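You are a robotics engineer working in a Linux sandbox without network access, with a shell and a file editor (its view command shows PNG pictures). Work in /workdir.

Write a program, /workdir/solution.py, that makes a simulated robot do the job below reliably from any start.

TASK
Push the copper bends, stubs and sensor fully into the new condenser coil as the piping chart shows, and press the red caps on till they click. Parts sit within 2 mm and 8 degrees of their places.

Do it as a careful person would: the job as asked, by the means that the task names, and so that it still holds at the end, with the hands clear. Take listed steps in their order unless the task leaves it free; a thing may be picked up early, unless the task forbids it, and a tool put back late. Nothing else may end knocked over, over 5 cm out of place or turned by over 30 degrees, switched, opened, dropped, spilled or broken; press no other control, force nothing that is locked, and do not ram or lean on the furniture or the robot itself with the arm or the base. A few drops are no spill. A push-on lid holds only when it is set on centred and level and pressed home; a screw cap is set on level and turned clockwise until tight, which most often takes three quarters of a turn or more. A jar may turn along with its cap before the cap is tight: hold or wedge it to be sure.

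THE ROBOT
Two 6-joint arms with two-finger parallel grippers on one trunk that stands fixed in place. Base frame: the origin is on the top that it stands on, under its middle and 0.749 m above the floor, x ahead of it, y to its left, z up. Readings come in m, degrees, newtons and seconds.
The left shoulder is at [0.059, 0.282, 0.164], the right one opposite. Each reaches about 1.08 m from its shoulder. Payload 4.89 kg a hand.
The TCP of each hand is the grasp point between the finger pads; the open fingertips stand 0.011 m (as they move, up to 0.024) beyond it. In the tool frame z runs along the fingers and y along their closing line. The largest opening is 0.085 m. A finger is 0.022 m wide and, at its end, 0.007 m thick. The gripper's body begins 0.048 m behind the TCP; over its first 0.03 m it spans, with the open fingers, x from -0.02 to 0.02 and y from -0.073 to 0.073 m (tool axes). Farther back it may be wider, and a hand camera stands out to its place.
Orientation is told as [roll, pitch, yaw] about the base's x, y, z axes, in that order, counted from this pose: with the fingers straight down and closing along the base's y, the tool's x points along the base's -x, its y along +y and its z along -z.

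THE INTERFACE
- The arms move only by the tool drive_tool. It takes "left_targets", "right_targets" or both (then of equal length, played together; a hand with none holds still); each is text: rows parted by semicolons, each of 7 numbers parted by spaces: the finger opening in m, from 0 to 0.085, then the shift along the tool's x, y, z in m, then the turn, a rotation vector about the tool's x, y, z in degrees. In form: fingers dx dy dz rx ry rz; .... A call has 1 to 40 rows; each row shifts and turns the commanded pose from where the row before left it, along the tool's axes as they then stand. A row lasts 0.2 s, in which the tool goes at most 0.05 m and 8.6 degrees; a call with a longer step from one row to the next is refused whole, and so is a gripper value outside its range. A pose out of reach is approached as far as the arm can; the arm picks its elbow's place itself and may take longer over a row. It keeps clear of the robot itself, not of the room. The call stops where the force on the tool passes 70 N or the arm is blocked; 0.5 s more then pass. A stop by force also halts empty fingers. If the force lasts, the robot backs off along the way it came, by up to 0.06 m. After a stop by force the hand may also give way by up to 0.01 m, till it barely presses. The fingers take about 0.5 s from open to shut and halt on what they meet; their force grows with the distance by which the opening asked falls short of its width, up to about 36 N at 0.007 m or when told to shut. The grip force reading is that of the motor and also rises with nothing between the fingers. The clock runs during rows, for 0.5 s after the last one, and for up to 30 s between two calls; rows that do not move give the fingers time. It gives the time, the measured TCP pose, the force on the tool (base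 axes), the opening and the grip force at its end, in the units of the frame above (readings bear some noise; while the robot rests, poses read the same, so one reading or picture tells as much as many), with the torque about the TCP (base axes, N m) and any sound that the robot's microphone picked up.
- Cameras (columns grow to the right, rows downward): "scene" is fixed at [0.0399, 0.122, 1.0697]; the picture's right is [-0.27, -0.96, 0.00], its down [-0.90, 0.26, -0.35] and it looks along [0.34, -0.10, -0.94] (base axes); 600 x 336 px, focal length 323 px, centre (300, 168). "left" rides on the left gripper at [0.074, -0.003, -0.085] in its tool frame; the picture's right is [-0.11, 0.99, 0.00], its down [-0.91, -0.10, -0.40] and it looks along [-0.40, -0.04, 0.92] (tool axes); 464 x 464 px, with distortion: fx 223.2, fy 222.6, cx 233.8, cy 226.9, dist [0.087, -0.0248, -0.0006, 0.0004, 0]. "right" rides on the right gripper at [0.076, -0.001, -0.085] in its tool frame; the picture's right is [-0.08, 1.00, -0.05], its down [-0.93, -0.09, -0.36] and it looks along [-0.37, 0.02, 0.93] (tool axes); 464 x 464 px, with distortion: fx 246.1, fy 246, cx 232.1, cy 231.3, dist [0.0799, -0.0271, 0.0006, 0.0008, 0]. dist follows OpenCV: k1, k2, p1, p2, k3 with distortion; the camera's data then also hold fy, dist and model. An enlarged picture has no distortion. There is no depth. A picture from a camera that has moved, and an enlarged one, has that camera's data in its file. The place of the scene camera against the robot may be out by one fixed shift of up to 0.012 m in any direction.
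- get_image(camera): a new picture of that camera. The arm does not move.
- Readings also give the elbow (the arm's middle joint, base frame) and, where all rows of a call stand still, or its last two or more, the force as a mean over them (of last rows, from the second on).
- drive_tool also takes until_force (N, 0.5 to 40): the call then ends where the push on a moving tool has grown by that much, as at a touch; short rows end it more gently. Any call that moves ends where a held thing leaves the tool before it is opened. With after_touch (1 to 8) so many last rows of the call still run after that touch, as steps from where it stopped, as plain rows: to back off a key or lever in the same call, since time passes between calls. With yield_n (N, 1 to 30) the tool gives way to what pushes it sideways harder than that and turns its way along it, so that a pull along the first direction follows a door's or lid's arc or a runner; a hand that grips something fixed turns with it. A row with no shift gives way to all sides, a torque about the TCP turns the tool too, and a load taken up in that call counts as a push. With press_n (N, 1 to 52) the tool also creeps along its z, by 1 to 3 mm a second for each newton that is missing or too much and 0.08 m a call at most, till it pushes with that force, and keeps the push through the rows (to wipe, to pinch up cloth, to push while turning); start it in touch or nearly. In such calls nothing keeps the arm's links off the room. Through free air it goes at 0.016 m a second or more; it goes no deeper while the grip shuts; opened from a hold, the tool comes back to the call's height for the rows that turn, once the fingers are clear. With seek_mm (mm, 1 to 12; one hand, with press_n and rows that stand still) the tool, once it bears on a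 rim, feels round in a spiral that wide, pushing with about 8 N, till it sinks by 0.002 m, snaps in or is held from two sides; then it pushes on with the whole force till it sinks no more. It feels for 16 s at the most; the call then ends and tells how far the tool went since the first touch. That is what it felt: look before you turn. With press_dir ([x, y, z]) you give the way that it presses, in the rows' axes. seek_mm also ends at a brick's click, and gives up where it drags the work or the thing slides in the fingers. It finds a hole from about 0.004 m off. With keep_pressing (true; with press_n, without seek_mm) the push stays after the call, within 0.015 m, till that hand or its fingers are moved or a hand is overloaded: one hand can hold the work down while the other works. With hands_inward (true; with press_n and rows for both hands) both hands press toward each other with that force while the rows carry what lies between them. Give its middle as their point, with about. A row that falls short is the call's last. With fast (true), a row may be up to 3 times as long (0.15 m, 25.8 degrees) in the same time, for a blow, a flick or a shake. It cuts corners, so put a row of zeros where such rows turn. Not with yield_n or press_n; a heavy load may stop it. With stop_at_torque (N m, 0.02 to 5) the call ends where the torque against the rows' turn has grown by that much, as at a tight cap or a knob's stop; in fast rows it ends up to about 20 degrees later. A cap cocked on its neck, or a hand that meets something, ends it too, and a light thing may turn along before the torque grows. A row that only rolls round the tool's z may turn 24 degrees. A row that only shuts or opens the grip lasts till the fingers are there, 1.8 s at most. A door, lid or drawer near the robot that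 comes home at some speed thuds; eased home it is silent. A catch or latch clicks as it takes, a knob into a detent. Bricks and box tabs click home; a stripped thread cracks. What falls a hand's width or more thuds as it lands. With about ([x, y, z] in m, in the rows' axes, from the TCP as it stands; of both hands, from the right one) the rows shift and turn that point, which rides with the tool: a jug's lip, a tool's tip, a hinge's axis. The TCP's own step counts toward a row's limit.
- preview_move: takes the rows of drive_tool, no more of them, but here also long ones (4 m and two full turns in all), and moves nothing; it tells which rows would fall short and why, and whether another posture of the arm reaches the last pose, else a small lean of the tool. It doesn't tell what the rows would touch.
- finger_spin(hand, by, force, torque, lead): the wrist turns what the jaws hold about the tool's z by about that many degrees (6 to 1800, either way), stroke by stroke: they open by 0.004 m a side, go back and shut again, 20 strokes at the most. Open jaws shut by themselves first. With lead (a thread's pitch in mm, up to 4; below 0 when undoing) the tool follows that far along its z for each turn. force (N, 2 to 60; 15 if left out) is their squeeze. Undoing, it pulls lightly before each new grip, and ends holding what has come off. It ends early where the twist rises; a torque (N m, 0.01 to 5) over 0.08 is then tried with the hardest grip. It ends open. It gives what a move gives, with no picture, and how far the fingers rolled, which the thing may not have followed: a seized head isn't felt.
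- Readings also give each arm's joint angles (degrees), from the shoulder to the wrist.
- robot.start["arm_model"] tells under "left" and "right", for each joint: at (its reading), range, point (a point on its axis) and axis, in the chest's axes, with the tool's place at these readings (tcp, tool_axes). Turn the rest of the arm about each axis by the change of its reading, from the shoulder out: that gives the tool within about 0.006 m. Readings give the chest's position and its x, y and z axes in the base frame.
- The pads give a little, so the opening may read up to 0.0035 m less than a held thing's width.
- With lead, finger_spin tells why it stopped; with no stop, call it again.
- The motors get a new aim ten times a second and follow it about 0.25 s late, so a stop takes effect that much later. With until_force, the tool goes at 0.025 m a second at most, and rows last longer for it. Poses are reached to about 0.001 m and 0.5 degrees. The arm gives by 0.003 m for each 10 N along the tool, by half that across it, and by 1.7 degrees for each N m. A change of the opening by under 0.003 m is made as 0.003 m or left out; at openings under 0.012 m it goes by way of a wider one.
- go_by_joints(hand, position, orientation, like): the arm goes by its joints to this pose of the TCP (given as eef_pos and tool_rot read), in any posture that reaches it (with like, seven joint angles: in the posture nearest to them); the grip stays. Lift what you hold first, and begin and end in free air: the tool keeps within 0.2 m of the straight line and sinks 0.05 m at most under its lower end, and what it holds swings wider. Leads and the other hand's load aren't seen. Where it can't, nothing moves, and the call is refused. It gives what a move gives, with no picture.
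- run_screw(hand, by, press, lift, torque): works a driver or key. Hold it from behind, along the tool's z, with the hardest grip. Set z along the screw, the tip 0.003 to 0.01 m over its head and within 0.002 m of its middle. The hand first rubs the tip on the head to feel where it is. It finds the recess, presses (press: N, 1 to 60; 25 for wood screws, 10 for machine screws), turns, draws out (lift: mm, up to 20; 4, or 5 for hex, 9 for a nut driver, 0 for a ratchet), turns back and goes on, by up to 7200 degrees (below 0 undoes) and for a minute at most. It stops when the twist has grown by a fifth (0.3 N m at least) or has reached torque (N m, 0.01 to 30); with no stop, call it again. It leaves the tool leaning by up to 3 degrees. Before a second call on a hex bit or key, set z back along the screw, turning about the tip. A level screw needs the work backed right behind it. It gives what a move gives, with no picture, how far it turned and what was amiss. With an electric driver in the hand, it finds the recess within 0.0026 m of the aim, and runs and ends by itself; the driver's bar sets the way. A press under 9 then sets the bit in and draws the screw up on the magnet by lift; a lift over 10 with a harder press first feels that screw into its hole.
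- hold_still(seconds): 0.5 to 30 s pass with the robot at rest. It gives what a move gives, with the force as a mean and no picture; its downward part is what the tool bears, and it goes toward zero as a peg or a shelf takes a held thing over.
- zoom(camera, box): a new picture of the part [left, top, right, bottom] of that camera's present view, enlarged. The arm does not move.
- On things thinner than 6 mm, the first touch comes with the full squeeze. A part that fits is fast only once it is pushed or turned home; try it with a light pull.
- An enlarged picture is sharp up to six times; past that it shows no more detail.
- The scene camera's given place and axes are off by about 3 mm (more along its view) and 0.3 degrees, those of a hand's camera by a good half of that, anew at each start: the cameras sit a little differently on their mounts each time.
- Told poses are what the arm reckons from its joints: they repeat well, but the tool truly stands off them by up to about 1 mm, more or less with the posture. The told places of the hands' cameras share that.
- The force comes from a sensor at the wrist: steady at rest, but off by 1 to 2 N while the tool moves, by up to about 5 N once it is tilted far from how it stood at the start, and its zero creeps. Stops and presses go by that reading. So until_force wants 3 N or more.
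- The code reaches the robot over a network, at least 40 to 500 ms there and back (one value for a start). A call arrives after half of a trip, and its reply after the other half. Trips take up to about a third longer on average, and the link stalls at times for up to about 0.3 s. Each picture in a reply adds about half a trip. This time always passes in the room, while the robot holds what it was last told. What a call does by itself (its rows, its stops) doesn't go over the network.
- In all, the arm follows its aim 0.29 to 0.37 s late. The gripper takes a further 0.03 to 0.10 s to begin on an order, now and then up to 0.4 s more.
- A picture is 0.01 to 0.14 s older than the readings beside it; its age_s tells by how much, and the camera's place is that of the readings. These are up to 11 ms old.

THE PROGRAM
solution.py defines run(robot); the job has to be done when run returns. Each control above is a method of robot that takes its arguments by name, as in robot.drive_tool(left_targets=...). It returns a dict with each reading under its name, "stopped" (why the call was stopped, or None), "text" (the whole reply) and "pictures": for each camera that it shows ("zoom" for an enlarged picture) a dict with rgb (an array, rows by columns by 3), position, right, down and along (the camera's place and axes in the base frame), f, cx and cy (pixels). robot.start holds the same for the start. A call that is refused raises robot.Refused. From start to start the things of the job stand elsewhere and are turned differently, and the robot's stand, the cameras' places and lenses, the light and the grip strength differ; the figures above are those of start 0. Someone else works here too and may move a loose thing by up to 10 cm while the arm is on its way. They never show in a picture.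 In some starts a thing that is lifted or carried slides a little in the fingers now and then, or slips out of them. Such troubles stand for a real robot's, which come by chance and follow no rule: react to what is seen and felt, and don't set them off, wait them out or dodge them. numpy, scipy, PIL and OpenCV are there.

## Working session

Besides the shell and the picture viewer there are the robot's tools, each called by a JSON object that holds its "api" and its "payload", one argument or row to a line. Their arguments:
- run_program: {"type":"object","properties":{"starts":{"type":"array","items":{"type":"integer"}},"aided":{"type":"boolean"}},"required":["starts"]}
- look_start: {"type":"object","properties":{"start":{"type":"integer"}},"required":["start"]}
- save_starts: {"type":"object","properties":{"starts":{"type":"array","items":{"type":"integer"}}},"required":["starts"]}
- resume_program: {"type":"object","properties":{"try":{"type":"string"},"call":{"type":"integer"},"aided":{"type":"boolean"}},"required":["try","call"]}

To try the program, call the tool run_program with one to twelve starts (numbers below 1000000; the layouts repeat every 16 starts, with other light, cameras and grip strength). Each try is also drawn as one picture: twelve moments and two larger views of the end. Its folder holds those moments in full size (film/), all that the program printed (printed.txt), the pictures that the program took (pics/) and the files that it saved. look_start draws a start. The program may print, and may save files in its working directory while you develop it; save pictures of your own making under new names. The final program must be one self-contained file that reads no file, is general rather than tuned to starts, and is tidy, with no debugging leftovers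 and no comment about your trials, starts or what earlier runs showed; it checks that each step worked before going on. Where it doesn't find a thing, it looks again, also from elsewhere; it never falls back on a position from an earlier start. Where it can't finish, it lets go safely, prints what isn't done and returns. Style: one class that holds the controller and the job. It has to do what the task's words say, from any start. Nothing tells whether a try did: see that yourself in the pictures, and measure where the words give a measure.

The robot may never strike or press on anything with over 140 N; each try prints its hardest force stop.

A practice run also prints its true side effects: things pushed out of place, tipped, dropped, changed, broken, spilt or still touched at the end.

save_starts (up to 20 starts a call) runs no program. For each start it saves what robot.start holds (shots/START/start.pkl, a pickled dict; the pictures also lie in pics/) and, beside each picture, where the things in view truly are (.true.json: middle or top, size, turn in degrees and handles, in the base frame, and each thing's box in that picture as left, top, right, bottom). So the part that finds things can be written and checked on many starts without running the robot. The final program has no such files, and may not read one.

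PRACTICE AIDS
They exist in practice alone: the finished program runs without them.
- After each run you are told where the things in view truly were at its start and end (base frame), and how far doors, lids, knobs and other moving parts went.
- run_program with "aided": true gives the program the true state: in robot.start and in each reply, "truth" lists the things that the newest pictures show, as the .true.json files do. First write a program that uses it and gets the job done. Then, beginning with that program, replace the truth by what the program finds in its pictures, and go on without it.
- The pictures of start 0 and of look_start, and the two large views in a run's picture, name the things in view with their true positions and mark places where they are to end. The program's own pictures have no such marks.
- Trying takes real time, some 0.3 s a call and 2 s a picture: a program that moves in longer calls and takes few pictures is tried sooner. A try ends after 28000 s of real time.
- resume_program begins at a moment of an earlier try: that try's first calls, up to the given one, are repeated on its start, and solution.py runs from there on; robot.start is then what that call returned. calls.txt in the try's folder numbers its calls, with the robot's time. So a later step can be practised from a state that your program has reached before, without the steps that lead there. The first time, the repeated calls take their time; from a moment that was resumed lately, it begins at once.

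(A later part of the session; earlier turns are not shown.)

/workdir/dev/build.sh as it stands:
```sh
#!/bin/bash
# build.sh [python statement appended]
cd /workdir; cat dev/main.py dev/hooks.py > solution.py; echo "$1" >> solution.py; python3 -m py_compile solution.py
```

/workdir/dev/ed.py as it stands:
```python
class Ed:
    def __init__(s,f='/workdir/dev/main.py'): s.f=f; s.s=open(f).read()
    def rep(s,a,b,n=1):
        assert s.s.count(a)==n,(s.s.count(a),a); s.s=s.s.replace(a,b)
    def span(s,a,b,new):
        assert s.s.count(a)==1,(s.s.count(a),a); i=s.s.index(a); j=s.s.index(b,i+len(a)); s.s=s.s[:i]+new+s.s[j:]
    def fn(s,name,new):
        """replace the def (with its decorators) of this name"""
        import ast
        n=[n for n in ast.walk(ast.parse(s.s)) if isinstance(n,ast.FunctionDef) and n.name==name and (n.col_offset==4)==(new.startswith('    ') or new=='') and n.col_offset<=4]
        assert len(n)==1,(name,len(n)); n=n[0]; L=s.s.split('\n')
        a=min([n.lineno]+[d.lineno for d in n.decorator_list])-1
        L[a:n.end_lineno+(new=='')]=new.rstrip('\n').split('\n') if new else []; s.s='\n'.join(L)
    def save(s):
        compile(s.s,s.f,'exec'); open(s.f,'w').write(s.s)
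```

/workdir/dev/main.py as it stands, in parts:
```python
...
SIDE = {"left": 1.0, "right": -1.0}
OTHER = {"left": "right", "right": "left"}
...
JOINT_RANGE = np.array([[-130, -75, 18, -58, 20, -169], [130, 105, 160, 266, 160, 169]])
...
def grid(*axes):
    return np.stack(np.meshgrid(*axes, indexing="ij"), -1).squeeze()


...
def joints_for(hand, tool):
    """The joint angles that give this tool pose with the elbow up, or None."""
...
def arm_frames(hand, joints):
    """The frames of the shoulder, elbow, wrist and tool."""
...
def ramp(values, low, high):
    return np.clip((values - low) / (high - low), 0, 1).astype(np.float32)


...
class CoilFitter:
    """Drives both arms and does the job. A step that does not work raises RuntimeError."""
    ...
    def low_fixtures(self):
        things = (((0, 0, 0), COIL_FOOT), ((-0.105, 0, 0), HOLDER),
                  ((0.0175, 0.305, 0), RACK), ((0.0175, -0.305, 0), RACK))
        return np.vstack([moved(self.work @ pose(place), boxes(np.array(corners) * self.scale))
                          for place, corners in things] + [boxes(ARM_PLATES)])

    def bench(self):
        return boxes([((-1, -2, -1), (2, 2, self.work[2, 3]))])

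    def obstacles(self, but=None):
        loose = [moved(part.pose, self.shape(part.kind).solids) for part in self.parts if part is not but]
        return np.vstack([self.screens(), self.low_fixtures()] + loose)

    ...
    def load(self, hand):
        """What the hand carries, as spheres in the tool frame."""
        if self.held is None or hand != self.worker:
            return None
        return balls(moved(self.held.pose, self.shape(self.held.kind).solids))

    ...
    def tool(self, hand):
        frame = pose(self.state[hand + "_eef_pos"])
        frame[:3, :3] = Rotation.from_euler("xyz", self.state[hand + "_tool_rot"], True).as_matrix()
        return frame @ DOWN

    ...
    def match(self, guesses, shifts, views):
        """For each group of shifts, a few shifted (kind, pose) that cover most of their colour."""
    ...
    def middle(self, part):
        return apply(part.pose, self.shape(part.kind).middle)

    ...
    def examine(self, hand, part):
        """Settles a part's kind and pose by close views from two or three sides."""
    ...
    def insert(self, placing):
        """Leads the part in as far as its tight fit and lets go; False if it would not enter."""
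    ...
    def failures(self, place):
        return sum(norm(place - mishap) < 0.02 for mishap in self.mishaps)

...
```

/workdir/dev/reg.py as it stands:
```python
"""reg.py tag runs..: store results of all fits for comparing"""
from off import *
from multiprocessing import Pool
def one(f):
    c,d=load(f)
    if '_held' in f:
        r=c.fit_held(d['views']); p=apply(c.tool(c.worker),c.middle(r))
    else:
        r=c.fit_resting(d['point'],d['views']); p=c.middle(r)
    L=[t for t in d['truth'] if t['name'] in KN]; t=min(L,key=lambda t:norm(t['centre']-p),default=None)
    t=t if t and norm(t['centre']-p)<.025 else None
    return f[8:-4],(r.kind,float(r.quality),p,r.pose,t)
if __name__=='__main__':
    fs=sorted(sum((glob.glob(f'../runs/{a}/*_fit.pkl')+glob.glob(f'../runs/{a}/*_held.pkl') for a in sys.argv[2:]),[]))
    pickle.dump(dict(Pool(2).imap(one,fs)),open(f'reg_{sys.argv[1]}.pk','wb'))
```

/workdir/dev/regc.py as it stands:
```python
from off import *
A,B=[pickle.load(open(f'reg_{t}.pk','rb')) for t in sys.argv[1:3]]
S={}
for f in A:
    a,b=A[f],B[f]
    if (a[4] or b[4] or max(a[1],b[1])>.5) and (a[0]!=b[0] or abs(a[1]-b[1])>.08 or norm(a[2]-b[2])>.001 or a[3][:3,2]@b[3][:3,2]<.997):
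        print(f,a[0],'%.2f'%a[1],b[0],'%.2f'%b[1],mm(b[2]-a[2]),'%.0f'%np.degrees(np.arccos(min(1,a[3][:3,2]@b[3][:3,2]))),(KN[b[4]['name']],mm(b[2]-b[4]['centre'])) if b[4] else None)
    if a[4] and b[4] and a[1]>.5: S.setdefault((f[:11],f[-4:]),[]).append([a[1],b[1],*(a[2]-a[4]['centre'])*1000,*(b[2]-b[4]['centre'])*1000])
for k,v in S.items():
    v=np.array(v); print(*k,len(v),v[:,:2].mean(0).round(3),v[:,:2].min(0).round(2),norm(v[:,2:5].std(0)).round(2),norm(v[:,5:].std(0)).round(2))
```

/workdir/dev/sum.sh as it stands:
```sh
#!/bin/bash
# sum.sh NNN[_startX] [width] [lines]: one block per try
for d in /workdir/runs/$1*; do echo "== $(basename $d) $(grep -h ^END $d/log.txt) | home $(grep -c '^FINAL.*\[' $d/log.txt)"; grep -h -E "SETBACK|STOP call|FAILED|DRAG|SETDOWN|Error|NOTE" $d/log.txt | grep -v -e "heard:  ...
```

View /workdir/runs/024_start81/film.png

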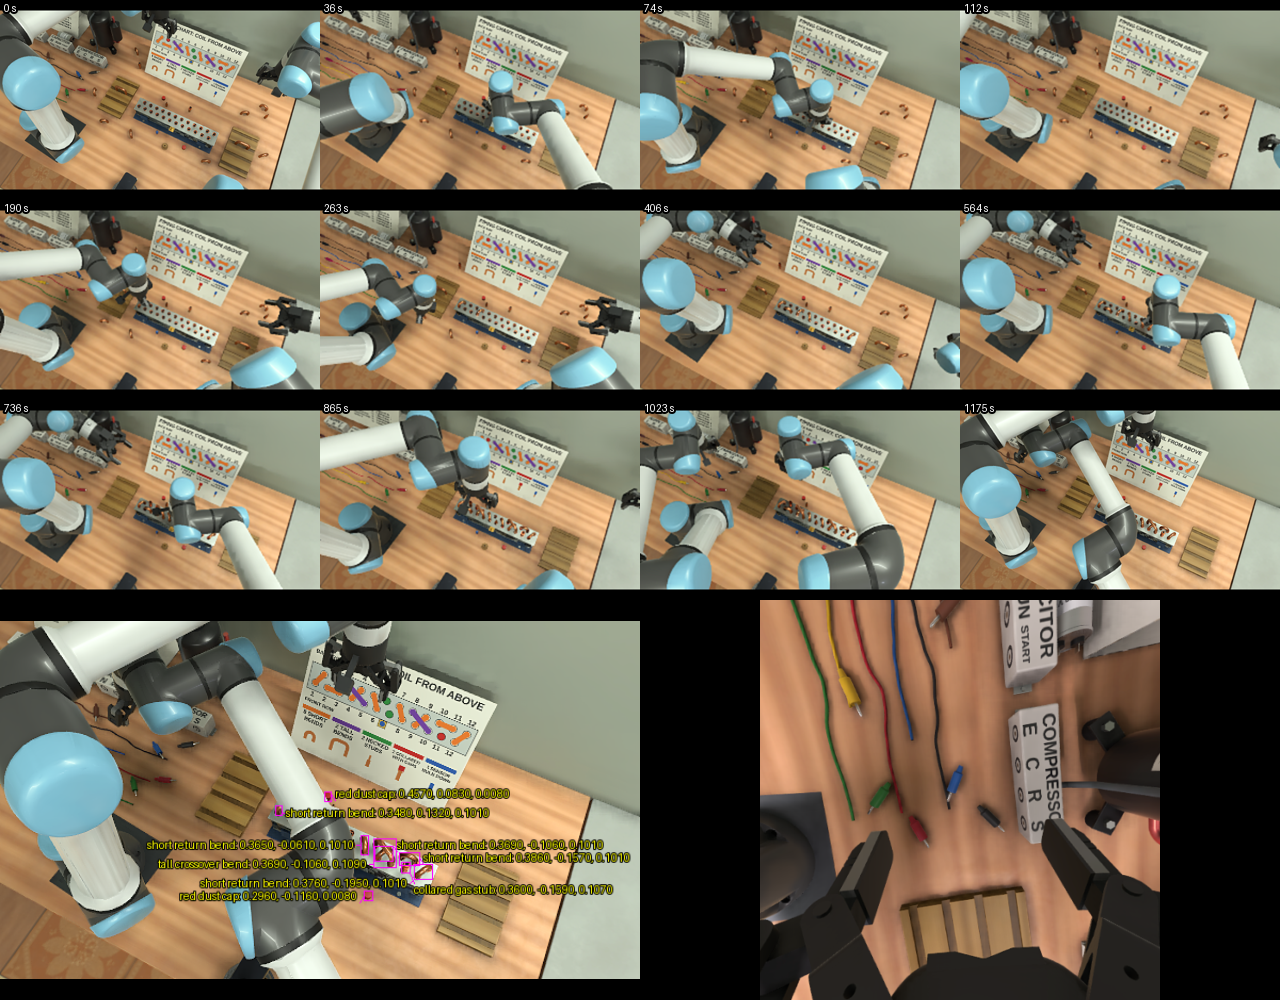

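```bash
cd /workdir/dev; ./build.sh "MAXT=2000; MAXSET=8"
```

```text
(no output)
```

{"api": "run_program", "payload": {
  "starts": [81],
  "aided": true
}}

```text
start 81: the program ran to its end; ended at 1224 s after 685 calls; force stops 0; side effects: none; picture: runs/025_start81/film.png
truly, at the start (base frame, m): short return bend middle [0.618, 0.343, 0.018], turned -126.0 degrees; short return bend middle [0.228, 0.119, 0.018], turned -139.0 degrees; short return bend middle [0.313, 0.387, 0.018], turned -147.0 degrees; short return bend middle [0.214, 0.259, 0.018], turned 117.0 degrees; short return bend middle [0.291, -0.227, 0.018], turned 114.0 degrees; short return bend middle [0.443, -0.431, 0.018], turned -47.0 degrees; short return bend middle [0.584, -0.284, 0.018], turned 115.0 degrees; short return bend middle [0.658, -0.35, 0.018], turned 78.0 degrees; tall crossover bend middle [0.38, 0.276, 0.033], turned -85.0 degrees; necked liquid stub middle [0.431, 0.052, 0.021], turned 1.0 degrees; collared gas stub middle [0.545, 0.274, 0.024], turned 130.0 degrees; tall crossover bend middle [0.431, -0.332, 0.033], turned -85.0 degrees; necked liquid stub middle [0.617, -0.374, 0.021], turned -52.0 degrees; collared gas stub middle [0.464, -0.055, 0.024], turned -107.0 degrees; blue coil sensor middle [0.29, 0.019, 0.02], turned 51.0 degrees; red dust cap middle [0.296, -0.116, 0.008], turned 91.0 degrees
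truly, at the end (base frame, m): short return bend middle [0.356, 0.043, 0.101], turned 155.0 degrees; short return bend middle [0.36, -0.002, 0.101], turned -145.0 degrees; short return bend middle [0.339, 0.094, 0.101], turned 95.0 degrees; short return bend middle [0.376, -0.195, 0.101], turned 155.0 degrees; short return bend middle [0.386, -0.157, 0.101], turned -85.0 degrees; short return bend middle [0.365, -0.062, 0.101], turned -145.0 degrees; short return bend middle [0.369, -0.106, 0.101], turned -25.0 degrees; tall crossover bend middle [0.356, 0.043, 0.109], turned 65.0 degrees; necked liquid stub middle [0.375, -0.023, 0.104], turned -1.0 degrees; collared gas stub middle [0.365, 0.096, 0.107], turned -116.0 degrees; tall crossover bend middle [0.369, -0.106, 0.109], turned 65.0 degrees; necked liquid stub middle [0.35, -0.04, 0.104], turned -105.0 degrees; collared gas stub middle [0.36, -0.159, 0.107], turned -101.0 degrees; blue coil sensor middle [0.322, -0.036, 0.09], turned 82.0 degrees; red dust cap middle [0.36, -0.159, 0.128], turned 98.0 degrees; red dust cap middle [0.365, 0.096, 0.128], turned -11.0 degrees
All parts are pressed home.
```

```bash
cd /workdir/dev; ./sum.sh 025 170 20; grep -n -E "^survey|^    S|HANDLE (necked|collared|sensor|cap)|SETBACK| fit .*(necked|collared|sensor)" ../runs/025_start81/log.txt | cut -c1-150 | head -90
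```

```text
== 025_start81 END 17 calls 678 pics 161 t 1214.2 real 1176 cpu 122 | home 16
what looked like a necked stub is none on a closer look call 467 [examine]
what looked like a necked stub is none on a closer look call 475 [examine]
what looked like a necked stub is none on a closer look call 482 [examine]
what looked like a necked stub is none on a closer look call 519 [examine]
what looked like a necked stub is none on a closer look call 527 [examine]
9:survey 7 call 78 cpu 18.2
10:    S 0.32 sensor at [ 233.7 -509.4   12.9] tilt 90.0
11:    S 0.77 short at [227.9 118.4  17. ] tilt 0.0 ERR [-0.1 -0.6 -1. ] truetilt 0 dyaw 4.0
12:    S 0.69 short at [213.5 257.7  17. ] tilt 0.0 ERR [-0.5 -1.3 -1. ] truetilt 0 dyaw 3.0
13:    S 0.74 short at [ 290.4 -228.3   17. ] tilt 0.0 ERR [-0.6 -1.3 -1. ] truetilt 0 dyaw 6.0
14:    S 0.79 cap at [ 295.9 -117.     7.6] tilt 180.0 ERR [-0.1 -1.  -0.4] truetilt 0
15:    S 0.58 sensor at [289.1  18.   19.4] tilt 0.0 ERR [-0.9 -1.  -0.6] truetilt 0
16:    S 0.42 necked at [266.6 495.8   9.2] tilt 90.0
17:    S 0.77 short at [313.1 387.1  17. ] tilt 0.0 ERR [ 0.1  0.1 -1. ] truetilt 0 dyaw -3.0
18:    S 0.63 sensor at [352.8 525.    4.9] tilt 90.0
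19:    S 0.84 short at [ 441.1 -432.3   17. ] tilt 0.0 ERR [-1.9 -1.3 -1. ] truetilt 0 dyaw 2.0
20:    S 0.67 tall at [ 429.7 -332.6   32.7] tilt 0.0 ERR [-1.3 -0.6 -0.3] truetilt 0 dyaw -5.0
21:    S 0.61 tall at [379.4 276.4  24.7] tilt 0.0 ERR [-0.6  0.4 -8.3] truetilt 0 dyaw -5.0
22:    S 0.76 necked at [431.2  51.6  20.6] tilt 0.0 ERR [ 0.2 -0.4 -0.4] truetilt 0
23:    S 0.67 necked at [463.4 -55.3  20.6] tilt 180.0
24:    S 0.79 cap at [457.2  83.1   7.6] tilt 180.0
25:    S 0.70 collared at [544.4 273.   23.5] tilt 0.0 ERR [-0.6 -1.  -0.5] truetilt 0
26:    S 0.82 short at [ 583.1 -285.4   17. ] tilt 0.0 ERR [-0.9 -1.4 -1. ] truetilt 0 dyaw 5.0
27:    S 0.71 necked at [ 616.  -375.7   20.6] tilt 0.0 ERR [-1.  -1.7 -0.4] truetilt 0
28:    S 0.79 short at [ 656.1 -351.2   17. ] tilt 0.0 ERR [-1.9 -1.2 -1. ] truetilt 0 dyaw -3.0
29:    S 0.67 short at [616.2 344.6  17. ] tilt 0.0 ERR [-1.8  1.6 -1. ] truetilt 0 dyaw 6.0
30:    S 0.43 necked at [261.2 542.9   5.2] tilt 90.0
31:    S 0.58 cap at [291.5 447.5   8.1] tilt 90.0
32:    S 0.37 cap at [282.7 465.3   8.1] tilt 90.0
33:    S 0.42 necked at [259.4 563.8  36.6] tilt 180.0
114:HANDLE collared [544.4 273.   23.5] call 369 t 627.5 cpu 39
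115:  fit 28 2 q 0.70 collared at [545.2 274.5  22.3] tilt 2.1 ERR [ 0.2  0.5 -1.7] truetilt 0
122:HANDLE necked [431.2  51.6  20.6] call 398 t 681.2 cpu 44
124:HANDLE necked [ 616.  -375.7   20.6] call 402 t 686.5 cpu 45
125:  fit 31 2 q 0.78 necked at [ 616.9 -375.6   20.8] tilt 1.1 ERR [-0.1 -1.6 -0.2] truetilt 0
132:HANDLE necked [463.4 -55.3  20.6] call 432 t 740.3 cpu 47
133:  fit 33 2 q 0.73 collared at [464.1 -55.3  22.8] tilt 1.3 ERR [ 0.1 -0.3 -1.2] truetilt 0
140:HANDLE necked [266.6 495.8   9.2] call 461 t 783.1 cpu 48
141:  fit 35 2 q 0.34 necked at [281.2 464.9   6.2] tilt 89.8
142:  fit 36 3 q 0.36 necked at [281.2 465.2   5.9] tilt 90.7
143:SETBACK what looked like a necked stub is none on a closer look call 467 t 796.6 ['handle', 'handle', 'examine']
144:HANDLE necked [261.2 542.9   5.2] call 469 t 807.4 cpu 58
145:  fit 38 2 q 0.29 necked at [260.7 512.3  20.3] tilt 1.5
146:  fit 39 3 q 0.32 necked at [260.9 527.9   5. ] tilt 88.6
147:SETBACK what looked like a necked stub is none on a closer look call 475 t 820.5 ['handle', 'handle', 'examine']
148:HANDLE necked [259.4 563.8  36.6] call 476 t 828.6 cpu 68
149:  fit 41 2 q 0.36 necked at [260.4 532.8   5.7] tilt 95.5
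150:  fit 42 3 q 0.33 necked at [260.4 532.1   5.6] tilt 94.9
151:SETBACK what looked like a necked stub is none on a closer look call 482 t 840.5 ['handle', 'handle', 'examine']
152:survey 44 call 508 cpu 7.0
153:    S 0.80 cap at [ 295.7 -116.7    7.6] tilt 180.0 ERR [-0.3 -0.7 -0.4] truetilt 0
154:    S 0.57 sensor at [289.5  18.   19.4] tilt 0.0 ERR [-0.5 -1.  -0.6] truetilt 0
155:    S 0.43 necked at [266.5 500.9   5.2] tilt 90.0
156:    S 0.65 sensor at [352.8 522.6   8.9] tilt 90.0
157:    S 0.71 necked at [431.5  51.4  20.6] tilt 0.0 ERR [ 0.5 -0.6 -0.4] truetilt 0
158:    S 0.77 cap at [457.7  83.6   7.6] tilt 0.0
159:    S 0.45 necked at [260.2 545.6   9.2] tilt 90.0
160:    S 0.58 cap at [290.9 447.9   8.1] tilt 90.0
161:    S 0.35 cap at [282.7 465.8   8.1] tilt 90.0
162:HANDLE necked [431.5  51.4  20.6] call 508 t 876.4 cpu 85
164:HANDLE necked [266.5 500.9   5.2] call 512 t 891.3 cpu 86
166:  fit 47 3 q 0.31 necked at [279.1 469.2   6.4] tilt 94.6
167:SETBACK what looked like a necked stub is none on a closer look call 519 t 914.1 ['handle', 'handle', 'examine']
168:HANDLE necked [260.2 545.6   9.2] call 520 t 922.3 cpu 96
169:  fit 49 2 q 0.30 necked at [262.3 523.5   5. ] tilt 90.0
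170:  fit 50 3 q 0.31 necked at [261.2 530.9   5.6] tilt 87.2
171:SETBACK what looked like a necked stub is none on a closer look call 527 t 944.3 ['handle', 'handle', 'examine']
172:survey 52 call 551 cpu 6.4
173:    S 0.84 cap at [ 295.7 -117.2    7.6] tilt 180.0 ERR [-0.3 -1.2 -0.4] truetilt 0
174:    S 0.60 sensor at [289.3  17.9  19.4] tilt 0.0 ERR [-0.7 -1.1 -0.6] truetilt 0
175:    S 0.47 necked at [267.4 485.2  20.6] tilt 0.0
176:    S 0.61 sensor at [353.6 524.2   8.9] tilt 90.0
177:    S 0.74 necked at [431.2  51.6  20.6] tilt 0.0 ERR [ 0.2 -0.4 -0.4] truetilt 0
178:    S 0.79 cap at [456.8  83.1   7.6] tilt 0.0
179:    S 0.44 necked at [263.2 527.9  28.6] tilt 0.0
180:    S 0.55 cap at [290.7 448.4   8.1] tilt 90.0
181:    S 0.37 necked at [260.7 558.1  21.2] tilt 90.0
182:    S 0.38 cap at [284.1 465.8   8.1] tilt 90.0
183:HANDLE sensor [289.3  17.9  19.4] call 551 t 978.2 cpu 112
184:  fit 53 2 q 0.81 sensor at [289.4  17.7  20.7] tilt 0.4 ERR [-0.6 -1.3  0.7] truetilt 0
185:HANDLE necked [431.2  51.6  20.6] call 555 t 991.6 cpu 114
186:  fit 54 2 q 0.78 necked at [431.3  50.5  20.6] tilt 1.0 ERR [ 0.3 -1.5 -0.4] truetilt 0
193:HANDLE sensor [289.4  17.7  20.7] call 584 t 1040.8 cpu 116
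194:  fit 56 2 q 0.81 sensor at [289.8  17.9  20.2] tilt 0.6 ERR [-0.2 -1.1  0.2] truetilt 0
202:HANDLE cap [456.8  83.1   7.6] call 613 t 1088.3 cpu 118
211:HANDLE cap [ 295.7 -117.2    7.6] call 644 t 1144.0 cpu 120
```

```bash
cd /workdir/dev; sed -n '122,124p;162,164p' ../runs/025_start81/log.txt; cat show.py; REFIT=1 python3 show.py 025:81:30 025:81:45 025:81:54
```

```text
HANDLE necked [431.2  51.6  20.6] call 398 t 681.2 cpu 44
  fit 30 2 q 0.88 cap at [456.9  82.7   8.4] tilt 0.4
HANDLE necked [ 616.  -375.7   20.6] call 402 t 686.5 cpu 45
HANDLE necked [431.5  51.4  20.6] call 508 t 876.4 cpu 85
  fit 45 2 q 0.91 cap at [457.6  82.2   8.3] tilt 0.7
HANDLE necked [266.5 500.9   5.2] call 512 t 891.3 cpu 86
"""show.py pkl... : views with the fitted outline and masks"""
from off import *
CROP=float(os.environ.get('CROP',.065))
def panels(c,d,r=None,masks=True,size=300):
    r=r or d['result']; out=[]
    for v in d['views']:
        im=v.rgb[...,::-1].copy()
        pts=project(v,apply(r.pose,c.outline(r.kind,r.pose,v)[0]))
        for q in pts[::2]: cv2.circle(im,tuple(int(x) for x in q),1,(0,255,0),-1)
        out.append(im)
        if masks:
            m=np.dstack([v.blue,v.warm,v.red*v.warm])*200+(1-v.seen[...,None])*55
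            out.append(m.astype(np.uint8))
        ctr=pts.mean(0); k=size/(CROP*pixels_per_metre(v,r.pose[:3,3])); A=np.array([[k,0,size/2-k*ctr[0]],[0,k,size/2-k*ctr[1]]])
        out[-1]=cv2.warpAffine(out[-1],A,(size,size)); out[-2]=cv2.warpAffine(v.rgb[...,::-1].copy(),A,(size,size))
        for q in pts[::2]@A[:,:2].T+A[:,2]:
            for j in (-1,-2): cv2.circle(out[j],tuple(int(x+.5) for x in q),0,(255,255,255),-1)
    return out
if __name__=='__main__':
    ims=[];lab=[]
    for a in sys.argv[1:]:
        run,s,k=a.split(':'); f=glob.glob(f'/workdir/runs/{int(run):03d}_start{s}/{int(k):03d}_*.pkl')[0]
        c,d=load(f)
        if os.environ.get('REFIT') and '_fit' in f: d['result']=c.fit_resting(d['point'],d['views'])
        P=panels(c,d)[:4]; ims+=P; lab+=[a+' %s %.2f'%(d['result'].kind,d['result'].quality)]*len(P)
    mont('/workdir/pics/a.png',ims,4,labels=lab)
```

View /workdir/pics/a.png

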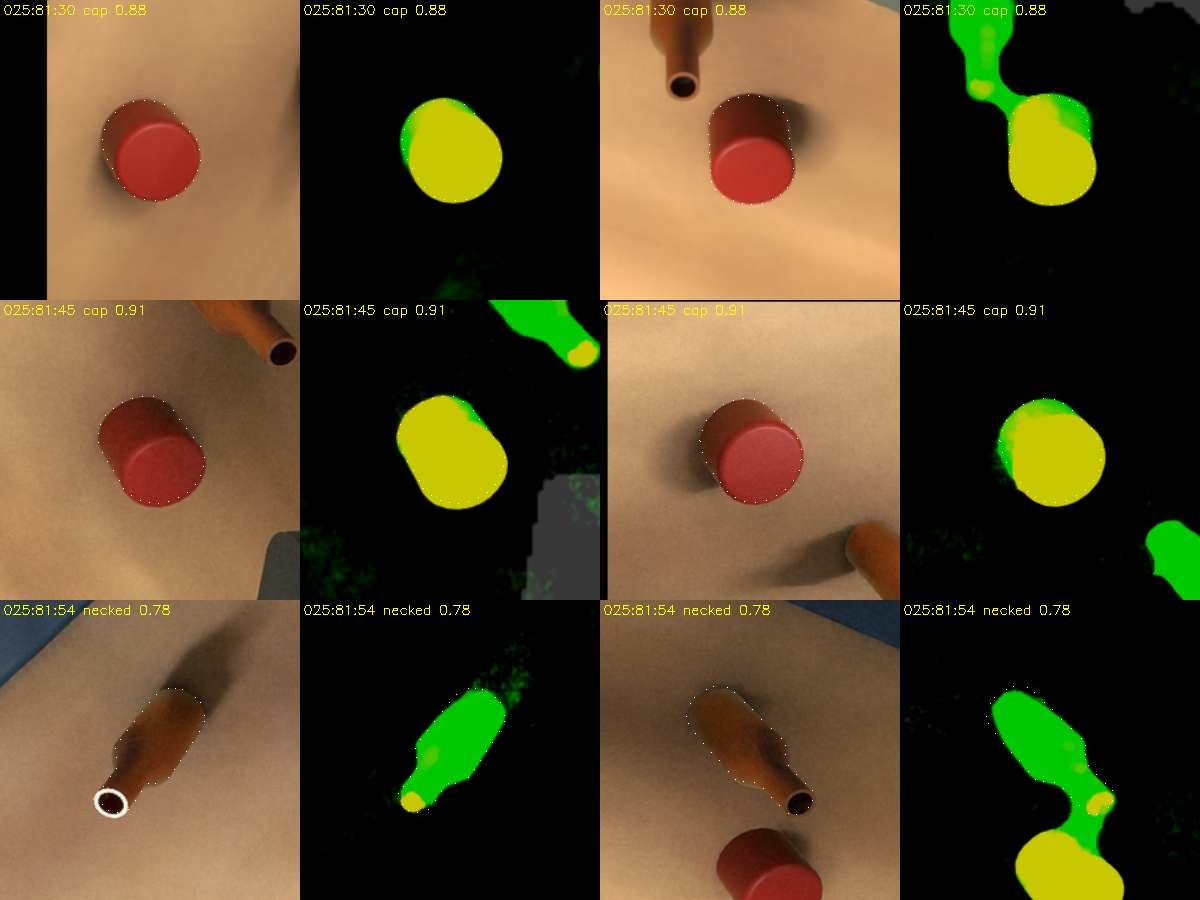

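```bash
cd /workdir/runs/024_start81; ls pics | tail -5; python3 - <<'E'
import json,glob,numpy as np
for f in sorted(glob.glob('pics/*.json'))[-62:]:
    d=json.load(open(f)); print(f[5:-5],np.round(d['position'],2),end=' | ')
E
echo; tail -32 calls.txt | tr '\n' ';'; cat /workdir/dev/sim.py
```

```text
690_left.png
692_left.json
692_left.png
694_left.json
694_left.png
560_zoom [0.38 0.35 0.23] | 562_zoom [0.29 0.48 0.32] | 566_zoom [0.36 0.48 0.3 ] | 568_right [ 0.34 -0.15  0.41] | 570_right [ 0.54 -0.13  0.41] | 572_right [ 0.55 -0.32  0.41] | 574_right [ 0.35 -0.34  0.41] | 576_right [ 0.37 -0.52  0.41] | 578_right [ 0.57 -0.5   0.41] | 580_left [0.32 0.07 0.41] | 582_left [0.51 0.09 0.41] | 584_left [0.5  0.28 0.41] | 586_left [0.3  0.26 0.41] | 588_left [0.28 0.44 0.41] | 590_left [0.48 0.46 0.41] | 593_zoom [ 0.46 -0.08  0.23] | 595_zoom [0.53 0.15 0.23] | 597_zoom [0.35 0.39 0.24] | 599_zoom [0.29 0.63 0.23] | 601_zoom [0.4  0.54 0.23] | 605_zoom [0.4  0.61 0.24] | 607_zoom [0.15 0.65 0.24] | 609_zoom [0.28 0.41 0.24] | 615_zoom [0.37 0.36 0.27] | 617_zoom [0.35 0.54 0.26] | 620_left [0.48 0.07 0.41] | 622_left [0.43 0.03 0.41] | 624_left [0.52 0.09 0.41] | 626_left [0.48 0.46 0.41] | 628_left [0.48 0.06 0.41] | 630_left [0.43 0.04 0.41] | 632_left [0.52 0.09 0.41] | 634_left [0.48 0.46 0.41] | 637_left [0.48 0.06 0.41] | 639_left [0.43 0.04 0.41] | 641_left [0.51 0.09 0.41] | 643_left [0.48 0.46 0.41] | 645_left [0.48 0.07 0.41] | 647_left [0.43 0.04 0.41] | 649_left [0.51 0.09 0.41] | 651_left [0.48 0.46 0.41] | 653_left [0.48 0.07 0.41] | 655_left [0.43 0.04 0.41] | 657_left [0.52 0.09 0.41] | 659_left [0.48 0.46 0.41] | 661_left [0.48 0.07 0.41] | 663_left [0.43 0.04 0.41] | 665_left [0.51 0.09 0.41] | 667_left [0.48 0.46 0.41] | 669_left [0.48 0.07 0.41] |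 671_left [0.43 0.04 0.41] | 674_left [0.52 0.09 0.41] | 676_left [0.48 0.46 0.41] | 678_left [0.48 0.07 0.41] | 680_left [0.43 0.04 0.41] | 682_left [0.52 0.09 0.41] | 684_left [0.48 0.46 0.41] | 686_left [0.48 0.06 0.41] | 688_left [0.43 0.04 0.41] | 690_left [0.52 0.09 0.41] | 692_left [0.48 0.46 0.41] | 694_left [0.48 0.06 0.41] | 
606 1123.1 s drive_tool;607 1123.2 s get_image;608 1124.8 s drive_tool;609 1124.9 s get_image;610 1129.0 s drive_tool;611 1129.1 s get_image;612 1134.2 s drive_tool;613 1134.3 s get_image;614 1135.9 s drive_tool;615 1136.0 s get_image;616 1137.7 s drive_tool;617 1137.8 s get_image;618 1141.9 s drive_tool;619 1142.0 s get_image;620 1148.5 s drive_tool;621 1148.6 s get_image;622 1149.9 s drive_tool;623 1150.0 s get_image;624 1151.7 s drive_tool;625 1151.8 s get_image;626 1155.8 s drive_tool;627 1155.9 s get_image;628 1161.7 s drive_tool;629 1161.8 s get_image;630 1163.1 s drive_tool;631 1163.2 s get_image;632 1165.0 s drive_tool;633 1165.1 s get_image;634 1169.1 s drive_tool;635 1169.2 s get_image;636 1174.7 s drive_tool;637 1174.8 s get_image;"""kinematic Monte-Carlo of the planner: sim.py first last [slip probability]"""
from off import *
import traceback
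from multiprocessing import Pool
LAY=pickle.load(open('/workdir/dev/lay.pkl','rb')); PLANS=[o['plan'] for o in LAY.values() if o['plan']]
PS=float(sys.argv[3]) if len(sys.argv)>3 else 0
class Refused(Exception): pass
class Bot:
    Refused=Refused
    def __init__(s,seed):
        s.start=pickle.load(open(f'/workdir/shots/{seed%56}/start.pkl','rb')); s.st=dict(s.start); s.floor=-1; s.width=0; s.slip=None; s.t=0; s.n=0
    def drive_tool(s,left_targets=None,right_targets=None,until_force=None,**kw):
        h='left' if left_targets else 'right'; stop=None; c=s.c; s.n+=1
        for r in (left_targets or right_targets).split(';'):
            r=[float(x) for x in r.split()]; assert norm(r[1:4])<=.05 and norm(r[4:])<=8.6
            s.cmd[h]=s.cmd[h]@pose(r[1:4],r[4:]); s.t+=.2
            if until_force and s.cmd[h][2,3]<s.floor: s.cmd[h][2,3]=s.floor; stop='touch'; break
            if s.slip and s.t>s.slip and c.held: s.slip=None; s.width=0; c.drop(); s.st[c.worker+'_opening']=0; stop='the held thing left the tool'; break
        T=s.cmd[h].copy(); f=max(s.floor-T[2,3],0)/.00037; T[2,3]=max(T[2,3],s.floor); s.t+=.7
        q=joints_for(h,T)
        if q is None: c.log.append('UNREACHABLE '+str([f.name for f in traceback.extract_stack()][-7:-1])); q=np.delete(s.st[h+'_joint angles'],2)
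        s.st=dict(s.st,**{h+'_eef_pos':T[:3,3],h+'_tool_rot':Rotation.from_matrix((T@DOWN)[:3,:3]).as_euler('xyz',True),h+'_joint angles':np.insert(q,2,0),h+'_opening':max(r[0],s.width if h==c.worker else 0),h+'_wrist_force':[0,0,f],'stopped':stop,'t':s.t})
        return s.st
class Sim(CoilFitter):
    def __init__(s,seed):
        b=Bot(seed); super().__init__(b); b.c=s; b.cmd={h:s.tool(h) for h in SIDE}; s.log=[]; s.rng=r=np.random.default_rng(seed); s.downs=0; s.drops=0
        L=LAY[seed%16]; W=L['work']; s.sc=float(os.environ.get('SC',L['scale']))
        s.W=W if seed<16 else pose((r.uniform(.28,.37),r.choice([r.uniform(-.16,.03),r.uniform(-.3,.05)]),r.uniform(-.012,0)),(0,0,r.uniform(-7,7)))
        s.C=L['chart'] if seed<16 and L['chart'] is not None else s.W@pose((r.uniform(.18,.205),r.uniform(-.08,.08),0),(0,0,r.uniform(-4,4)))@pose(turn=(0,30,0))
        if 'Z' in os.environ: dz=float(os.environ['Z'])-s.W[2,3]; s.W=raised(s.W,dz); s.C=raised(s.C,dz)
        s.plan=PLANS[seed%len(PLANS)]; s.L=L; s.W0=W; s.seed=seed
    def populate(s):
        s.T=[]; need=['short']*8+['tall','necked','collared','cap']*2+['sensor']
        for k,p,yaw,tilt,ft in s.L['parts']:
            if k not in need: continue
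            w=apply(inv(s.W0),p); z=ft[0]-s.W0[2,3]; z=.008 if abs(w[0]-.016)<.1 and .24<abs(w[1])<.372 or abs(w[0])<.05 and abs(w[1])<.2 else 0
            st=np.eye(4) if tilt<45 else s.stances(k)[-24]
            F=s.W@inv(s.W0)@pose((*p[:2],s.W0[2,3]+z),(0,0,yaw))@st
            if s.seed<16 or distances(apply(F,s.shape(k).skin[::5]),s.screens()).min()>.012 and norm(abs(F[:2,3])-[.06,.42])>.135 and F[0,3]>.11: s.T.append(SimpleNamespace(kind=k,pose=F)); need.remove(k)
        for k in need:
            while 1:
                F=s.W@pose((s.rng.uniform(-.15,.2),s.rng.uniform(-.42,.42),0),(0,0,s.rng.uniform(0,360)))
                if s.free(k,F)>.03: break
            s.T.append(SimpleNamespace(kind=k,pose=F))
    def free(s,k,F):
        P=s.parts; s.parts=s.T; o=s.obstacles(); s.parts=P
        return distances(apply(F,s.shape(k).skin[::5]),o).min()
    def drop(s):
        k=s.held.kind; p=s.robot.cmd[s.worker][:3,3]; r=s.rng; s.drops+=1; w=apply(inv(s.W),p)
        if abs(w[0])<.04 and abs(w[1])<.2: s.log.append('over coil')
        for i in range(10000):
            st=s.stances(k)[-24] if k!='cap' else [s.stances(k)[-24],np.eye(4),pose((0,0,.017*s.scale),(180,0,0))][r.integers(3)]
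            F=pose((*(p[:2]+r.normal(0,.02+i*1e-4,2)),s.W[2,3]),(0,0,r.uniform(0,360)))@st; w=apply(inv(s.W)@F,s.shape(k).middle)
            if abs(w[0]-.016)<.1 and .245<abs(w[1])<.367: F=raised(F,.0181)
            if s.free(k,F)>0: break
        s.T.append(SimpleNamespace(kind=k,pose=F))
    def look(s,hand,point=None,radius=0): return SimpleNamespace(camera=s.tool(hand)@s.mount[hand])
    def look_down(s,hand,point,radius=None): return s.look(hand)
    def look_at_held(s,hand): return None
    def spot_coil(s,v): return np.r_[s.W[:3,3]+[0,0,RIM_HEIGHT*s.sc],turn_of(s.W)[2],s.sc]
    def fit_coil(s,views,coil,rim=None):
        if rim and len(views)<6: s.log.append(f'calib views {len(views)}')
        return coil,np.eye(4)
    def calibrate(s,h,coil):
        s.robot.floor=coil[2]+fingertip(0)
        try: return super().calibrate(h,coil)
        finally: s.robot.floor=-1
    def locate_chart(s,v): return moved(s.C,boxes(CHART)),None
    def decode_chart(s,f): return s.plan
    def read_chart(s): super().read_chart(); s.populate()
    def find_parts(s,views):
        if len(views)<12: s.log.append(f'survey views {len(views)}')
        return [SimpleNamespace(kind=t.kind,pose=t.pose,quality=.8,examined=False,blocked=False) for t in s.T]
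    def fit_resting(s,point,views):
        t=min(s.T,key=lambda t:norm(s.middle(t)-point)); return SimpleNamespace(kind=t.kind,pose=s.noisy(t.kind,t.pose,.0003,1),quality=.9)
    def noisy(s,k,F,a,b): m=s.shape(k).middle; return F@pose(m)@pose(s.rng.normal(0,a,3),s.rng.normal(0,b,3))@pose(-m)
    def tone_of(s,v): return .1
    def fit_held(s,v): return SimpleNamespace(kind=s.held.kind,pose=s.noisy(s.held.kind,s.held.pose,.0004,1),quality=.9)
    def refine(s,k,f,*a): return f
    def edges(s,*a): return [[]]
    def pick(s,part,grip):
        s.robot.width=grip.width; s.picking=part; super().pick(part,grip)
    def set_gap(s,h,gap):
        if gap==0 and s.robot.width and not s.held:
            s.T.remove(min(s.T,key=lambda t:norm(s.middle(t)-s.middle(s.picking)))) if 0 else None
            t=min(s.T,key=lambda t:norm(s.middle(t)-s.middle(s.picking))); s.T=[x for x in s.T if x is not t]
            s.robot.slip=s.robot.t+1.5+s.rng.uniform(0,8) if s.rng.random()<PS else None
        super().set_gap(h,gap)
    def let_go(s,*a): s.robot.width=0; s.robot.slip=None; super().let_go(*a)
    def floored(s,z,f,*a):
        s.robot.floor=z
        try: return f(*a)
        finally: s.robot.floor=-1
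    def insert(s,p): return s.floored(p.tool[2,3],super().insert,p)
    def travel(s,*a):
        z=s.robot.floor; s.robot.floor=-1; super().travel(*a); s.robot.floor=z
    def set_down(s,r): s.downs+=1; k=s.held.kind; s.floored(r.tool[2,3],super().set_down,r); s.T.append(SimpleNamespace(kind=k,pose=r.pose))
    def press_home(s,h,slot): s.clicks+=slot.kind=='cap'; s.floored(s.seat(h,slot)[2,3]+HEIGHT[slot.kind]*s.scale+fingertip(0),super().press_home,h,slot)
    def plan_grip(s,part):
        t=time.process_time()
        r=super().plan_grip(part)
        if r is None: s.why(part); return None
        t=time.process_time()-t; ro=s.room(r,s.obstacles(but=part))
        if t>15: s.log.append(f'slow {part.kind} {t:.0f}s')
        if ro<.002 and s.seed<16: s.log.append(f'tight {part.kind} {mm(ro)}')
        return r
    def plan_drag(s,part):
        r=super().plan_drag(part); t=min(s.T,key=lambda t:norm(s.middle(t)-s.middle(part))); t.pose=pose(r[2])@t.pose; s.log.append('drag'); s.robot.floor=r[1][2,3]; return r
    def drag(s,part): s.floored(-1,super().drag,part)
    def why(s,part):
        so=s.obstacles(but=part); G=s.grips(part.kind,part.pose); R=np.array([s.room(g,so) for g in G])
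        m=f'  grips {len(G)} with room {(R>=.001).sum()} best {mm(R.max()) if len(R) else None} near '+str([(p.kind,np.round(mm((s.middle(p)-s.middle(part))[:2])).tolist()) for p in s.parts if 0<norm(s.middle(p)-s.middle(part))<.07])
        if m not in s.log: s.log.append(m)
        pickle.dump(({k:v for k,v in vars(s).items() if k!='robot'},part),open(f'/tmp/why{s.seed}_{part.kind}.pkl','wb'))
    def attempt(s,step,*a):
        try: step(*a); return True
        except RuntimeError as e:
            if not s.held: s.robot.width=0
            w=''
            if a and hasattr(a[0],'pose'): F=inv(s.W)@a[0].pose; w=f'{np.round(mm(apply(F,s.shape(a[0].kind).middle)))} z{np.round(F[:3,2],1)} base{np.round(mm(s.middle(a[0])[:2]))}'
            m=f'{e} {[f.name for f in traceback.extract_tb(e.__traceback__)][2:]} {w}'
            if m not in s.log: s.log.append(m)
            return False
def one(seed):
    import io,contextlib
    t=time.process_time(); c=Sim(seed)
    with contextlib.redirect_stdout(io.StringIO()):
        try: c.run()
        except Exception: c.log.insert(0,'CRASH '+traceback.format_exc()[-500:])
    return f'{seed}: home {sum(x.home for x in c.slots)} y {c.W[1,3]:.2f} t {c.robot.t:.0f} cpu {time.process_time()-t:.0f} drops {c.drops} downs {c.downs}'+''.join('\n     '+l for l in c.log[:5])
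if __name__=='__main__':
    for r in Pool(2).imap_unordered(one,range(int(sys.argv[1]),int(sys.argv[2]))):
        print(r,flush=True)
        if 'CRASH' in r: break
```

```bash
cd /workdir; cat dev/main.py > solution.py; cat >> solution.py <<'E'

def run(robot):
    c = CoilFitter.__new__(CoilFitter); c.state = robot.hold_still(seconds=0.5)
    for h in SIDE: print(h, c.state[h + "_joint angles"], c.state[h + "_eef_pos"], c.state[h + "_tool_rot"], joints_for(h, c.tool(h)))
    raise KeyError("deliberate end of probe")
E
```

```text
(no output)
```

{"api": "resume_program", "payload": {
  "try": "024_start81",
  "call": 566
}}

```text
start 81: the program crashed; ended at 1055 s after 1 calls; force stops 0; side effects: none; picture: runs/026_start81/film.png
truly, at the start (base frame, m): short return bend middle [0.618, 0.343, 0.018], turned -126.0 degrees; short return bend middle [0.228, 0.119, 0.018], turned -139.0 degrees; short return bend middle [0.313, 0.387, 0.018], turned -147.0 degrees; short return bend middle [0.214, 0.259, 0.018], turned 117.0 degrees; short return bend middle [0.291, -0.227, 0.018], turned 114.0 degrees; short return bend middle [0.443, -0.431, 0.018], turned -47.0 degrees; short return bend middle [0.584, -0.284, 0.018], turned 115.0 degrees; short return bend middle [0.658, -0.35, 0.018], turned 78.0 degrees; tall crossover bend middle [0.38, 0.276, 0.033], turned -85.0 degrees; necked liquid stub middle [0.431, 0.052, 0.021], turned 1.0 degrees; collared gas stub middle [0.545, 0.274, 0.024], turned 130.0 degrees; tall crossover bend middle [0.431, -0.332, 0.033], turned -85.0 degrees; necked liquid stub middle [0.617, -0.374, 0.021], turned -52.0 degrees; collared gas stub middle [0.464, -0.055, 0.024], turned -107.0 degrees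; blue coil sensor middle [0.29, 0.019, 0.02], turned 51.0 degrees; red dust cap middle [0.296, -0.116, 0.008], turned 91.0 degrees
truly, at the end (base frame, m): short return bend middle [0.356, 0.043, 0.101], turned 155.0 degrees; short return bend middle [0.348, 0.132, 0.101], turned 155.0 degrees; short return bend middle [0.376, -0.195, 0.101], turned 155.0 degrees; short return bend middle [0.386, -0.157, 0.101], turned -85.0 degrees; short return bend middle [0.365, -0.061, 0.101], turned -145.0 degrees; short return bend middle [0.369, -0.106, 0.101], turned -25.0 degrees; tall crossover bend middle [0.356, 0.043, 0.109], turned 65.0 degrees; necked liquid stub middle [0.431, 0.052, 0.021], turned 1.0 degrees; collared gas stub middle [0.365, 0.096, 0.107], turned -114.0 degrees; tall crossover bend middle [0.369, -0.106, 0.109], turned 65.0 degrees; collared gas stub middle [0.36, -0.159, 0.107], turned -102.0 degrees; red dust cap middle [0.296, -0.116, 0.008], turned 91.0 degrees; red dust cap middle [0.457, 0.083, 0.008], turned -62.0 degrees; blue test plug middle [0.349, 0.513, 0.006], turned 65.0 degrees; black test plug middle [0.403, 0.457, 0.006], turned 132.0 degrees; red test plug middle [0.293, 0.444, 0.006], turned 115.0 degrees
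left [26.8, 10.2, 0.0, 81.5, 91.7, 90.2, 32.0] [0.506, 0.0455, 0.3289] [0.2, -0.1, 5.2] [26.81234774 10.19571326 81.46398542 91.63847116 90.22259684 32.01256351]
right [62.0, 72.4, 0.0, 1.2, 91.6, 81.0, 153.3] [0.3546, 0.4995, 0.206] [0.4, 20.0, -89.8] None
Traceback (most recent call last):
  File "solution.py", line 1819, in run
    raise KeyError("deliberate end of probe")
KeyError: 'deliberate end of probe'
```

```bash
cd /workdir/dev; cp main_v11.py ../solution.py; (python3 reg.py old '018_*' '025_*' '023_*') ; cat > /tmp/e.py <<'E'
import sys; sys.path.insert(0,'/workdir/dev')
from ed import Ed
e=Ed()
e.rep("[[-130, -75, 18, -58, 20, -169]","[[-130, -75, 35, -58, 20, -169]")
e.rep('''        frames = arm_frames(hand, np.delete(self.state[hand + "_joint angles"], 2))
''','''        frames = arm_frames(hand, self.joints(hand))
''')
e.rep('''    def route(self, hand, goal, detours=0):
''','''    def outset(self, hand):
        """Where a way begins: at the hand's aim, or back within the joints' range if it has left that."""
        if joints_for(hand, self.aim[hand]) is not None:
            return self.aim[hand]
        return arm_frames(hand, np.clip(self.joints(hand), JOINT_RANGE[0] + 1, JOINT_RANGE[1] - 1))[3]

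    def route(self, hand, goal, detours=0):
''')
e.rep("start, gap, load = self.aim[hand], self.gap[hand], self.load(hand)","start, gap, load = self.outset(hand), self.gap[hand], self.load(hand)")
e.rep('''    def stands_at(self, hand, goal):
''','''    def joints(self, hand):
        return np.delete(self.state[hand + "_joint angles"], 2)

    def stands_at(self, hand, goal):
''')
e.rep("now, solids, ranked = joints_for(hand, self.aim[hand]), self.obstacles(), []","now, solids, ranked = self.joints(hand), self.obstacles(), []")
e.rep("if joints is not None and now is not None:","if joints is not None:")
e.rep('''        """The ways in which any part may rest near the point, and its shifts at several heights."""''',
'''        """The ways in which any part may rest near the point; small and large shifts at several heights."""''')
e.rep('''        return guesses, grid(near, near, (0, 0.004, 0.008, 0.016)).reshape(-1, 4, 3).swapaxes(0, 1)
''','''        shifts = grid(near, near, (0, 0.004, 0.008, 0.016)).reshape(-1, 4, 3).swapaxes(0, 1)
        return guesses, np.vstack([shifts * [0.3, 0.3, 1], shifts])
''')
e.rep('''        shifts = shifts.reshape(1, -1, 3) * np.array([[[0.3, 0.3, 1]], [[1, 1, 1]]])
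''','')
e.rep("self.match(guesses, shifts, views) if views else []","self.match(guesses, shifts.reshape(2, -1, 3), views) if views else []")
e.rep('''        supports = np.vstack([self.low_fixtures(), self.bench()])
''','''        supports = np.vstack([self.low_fixtures(), self.bench()])
        neighbours = [part for part in self.parts if norm(self.middle(part) - point) > 0.025]
''')
e.rep('''            return (fit.quality - 0.12 * ramp(afloat, 0.0012, 0.004) - 0.08 * on_its_head
''','''            known = any(self.coincide(fit, part) for part in neighbours)
            return (fit.quality - 0.12 * ramp(afloat, 0.0012, 0.004) - 0.08 * on_its_head - 0.3 * known
''')
e.rep("if part and all(norm(self.middle(part) - self.middle(other)) > 0.014 for other in parts):","if part and not any(self.coincide(part, other) for other in parts):")
e.rep('''    def outlying(self, part):
''','''    def coincide(self, part, other):
        return norm(self.middle(part) - self.middle(other)) < 0.014

    def outlying(self, part):
''')
e.rep('''fit.kind, fit.pose, fit.quality, True
''','''fit.kind, fit.pose, fit.quality, True
        self.parts = [other for other in self.parts if other is part or not self.coincide(part, other)]
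''')
e.rep('''        self.examine(OTHER[hand] if self.failures(self.middle(part)) == 1 else hand, part)
''','''        second_opinion = self.failures(self.middle(part)) == 1 and not self.outlying(part)
        self.examine(OTHER[hand] if second_opinion else hand, part)
''')
e.save()
E
python3 /tmp/e.py; awk 'length>110' main.py
```

```text
(no output)
```

```bash
cd /workdir/dev; time python3 reg.py new '018_*' '025_*' '023_*'; python3 regc.py old new | cut -c1-150
```

```text
018_start40/040_fit cap 0.92 cap 0.92 [-0.  -0.1  1.3] 0 ('cap', array([-0.9, -0.3, -0.1]))
018_start46/034_fit collared 0.61 collared 0.62 [-0.9  0.5 -0.1] 3 ('collared', array([-1.5,  0. , -1.9]))
018_start46/035_fit collared 0.63 collared 0.66 [ 0.5 -0.2  1.6] 1 ('collared', array([-0.6, -0.6, -0.4]))
018_start46/042_fit cap 0.91 cap 0.91 [ 0.   0.  -1.2] 0 ('cap', array([-0.4,  0.4, -0.4]))
018_start48/048_fit cap 0.87 cap 0.87 [-0.   0.  -1.1] 0 ('cap', array([-0.8, -0.6, -0.5]))
018_start48/082_fit cap 0.87 cap 0.88 [0.  0.  1.2] 1 ('cap', array([-0.8, -0.4,  0.7]))
018_start59/040_fit cap 0.92 cap 0.92 [-0.  0. -1.] 0 ('cap', array([ 0.4,  0.1, -1.2]))
025_start81/030_fit cap 0.88 necked 0.70 [-26.6 -31.7  12.3] 2 ('necked', array([-0.6, -1. , -0.3]))
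025_start81/045_fit cap 0.91 necked 0.78 [-26.  -31.3  13.1] 2 ('necked', array([ 0.6, -1.1,  0.4]))
018_start40 _fit 16 [0.874 0.876] [0.76 0.78] 1.02 0.96
018_start40 held 16 [0.901 0.901] [0.74 0.74] 1.41 1.41
018_start41 _fit 17 [0.886 0.887] [0.7 0.7] 0.64 0.62
018_start41 held 17 [0.893 0.893] [0.75 0.75] 0.94 0.94
018_start44 _fit 18 [0.857 0.859] [0.7 0.7] 0.92 0.94
018_start44 held 17 [0.895 0.895] [0.76 0.76] 1.45 1.45
018_start46 _fit 18 [0.841 0.844] [0.61 0.62] 1.13 1.07
018_start46 held 16 [0.909 0.909] [0.78 0.78] 0.75 0.75
018_start47 _fit 25 [0.921 0.922] [0.8 0.8] 0.88 0.89
018_start47 held 19 [0.895 0.895] [0.72 0.72] 1.09 1.09
018_start48 _fit 26 [0.837 0.838] [0.53 0.53] 0.86 0.85
018_start48 held 16 [0.856 0.856] [0.64 0.64] 0.88 0.88
018_start51 _fit 16 [0.913 0.914] [0.78 0.78] 0.83 0.84
018_start51 held 16 [0.912 0.912] [0.78 0.78] 0.73 0.73
018_start52 _fit 18 [0.884 0.885] [0.76 0.77] 0.77 0.76
018_start52 held 17 [0.881 0.881] [0.73 0.73] 1.15 1.15
018_start53 _fit 21 [0.908 0.909] [0.77 0.77] 0.92 0.93
018_start53 held 19 [0.89 0.89] [0.74 0.74] 0.89 0.89
018_start58 _fit 21 [0.891 0.892] [0.76 0.76] 1.01 1.02
018_start58 held 19 [0.882 0.882] [0.79 0.79] 0.73 0.73
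018_start59 _fit 17 [0.871 0.873] [0.78 0.78] 0.86 0.88
018_start59 held 17 [0.895 0.895] [0.69 0.69] 1.16 1.16
018_start62 _fit 19 [0.846 0.846] [0.67 0.67] 0.92 0.92
018_start62 held 17 [0.902 0.902] [0.8 0.8] 0.63 0.63
023_start69 _fit 5 [0.944 0.944] [0.93 0.93] 0.61 0.59
023_start69 held 2 [0.914 0.914] [0.9 0.9] 0.6 0.6
025_start81 _fit 17 [0.859 0.861] [0.7  0.71] 0.98 1.0
025_start81 held 16 [0.905 0.905] [0.73 0.73] 1.06 1.06
real	6m21.073s
user	12m19.889s
sys	0m9.381s
```

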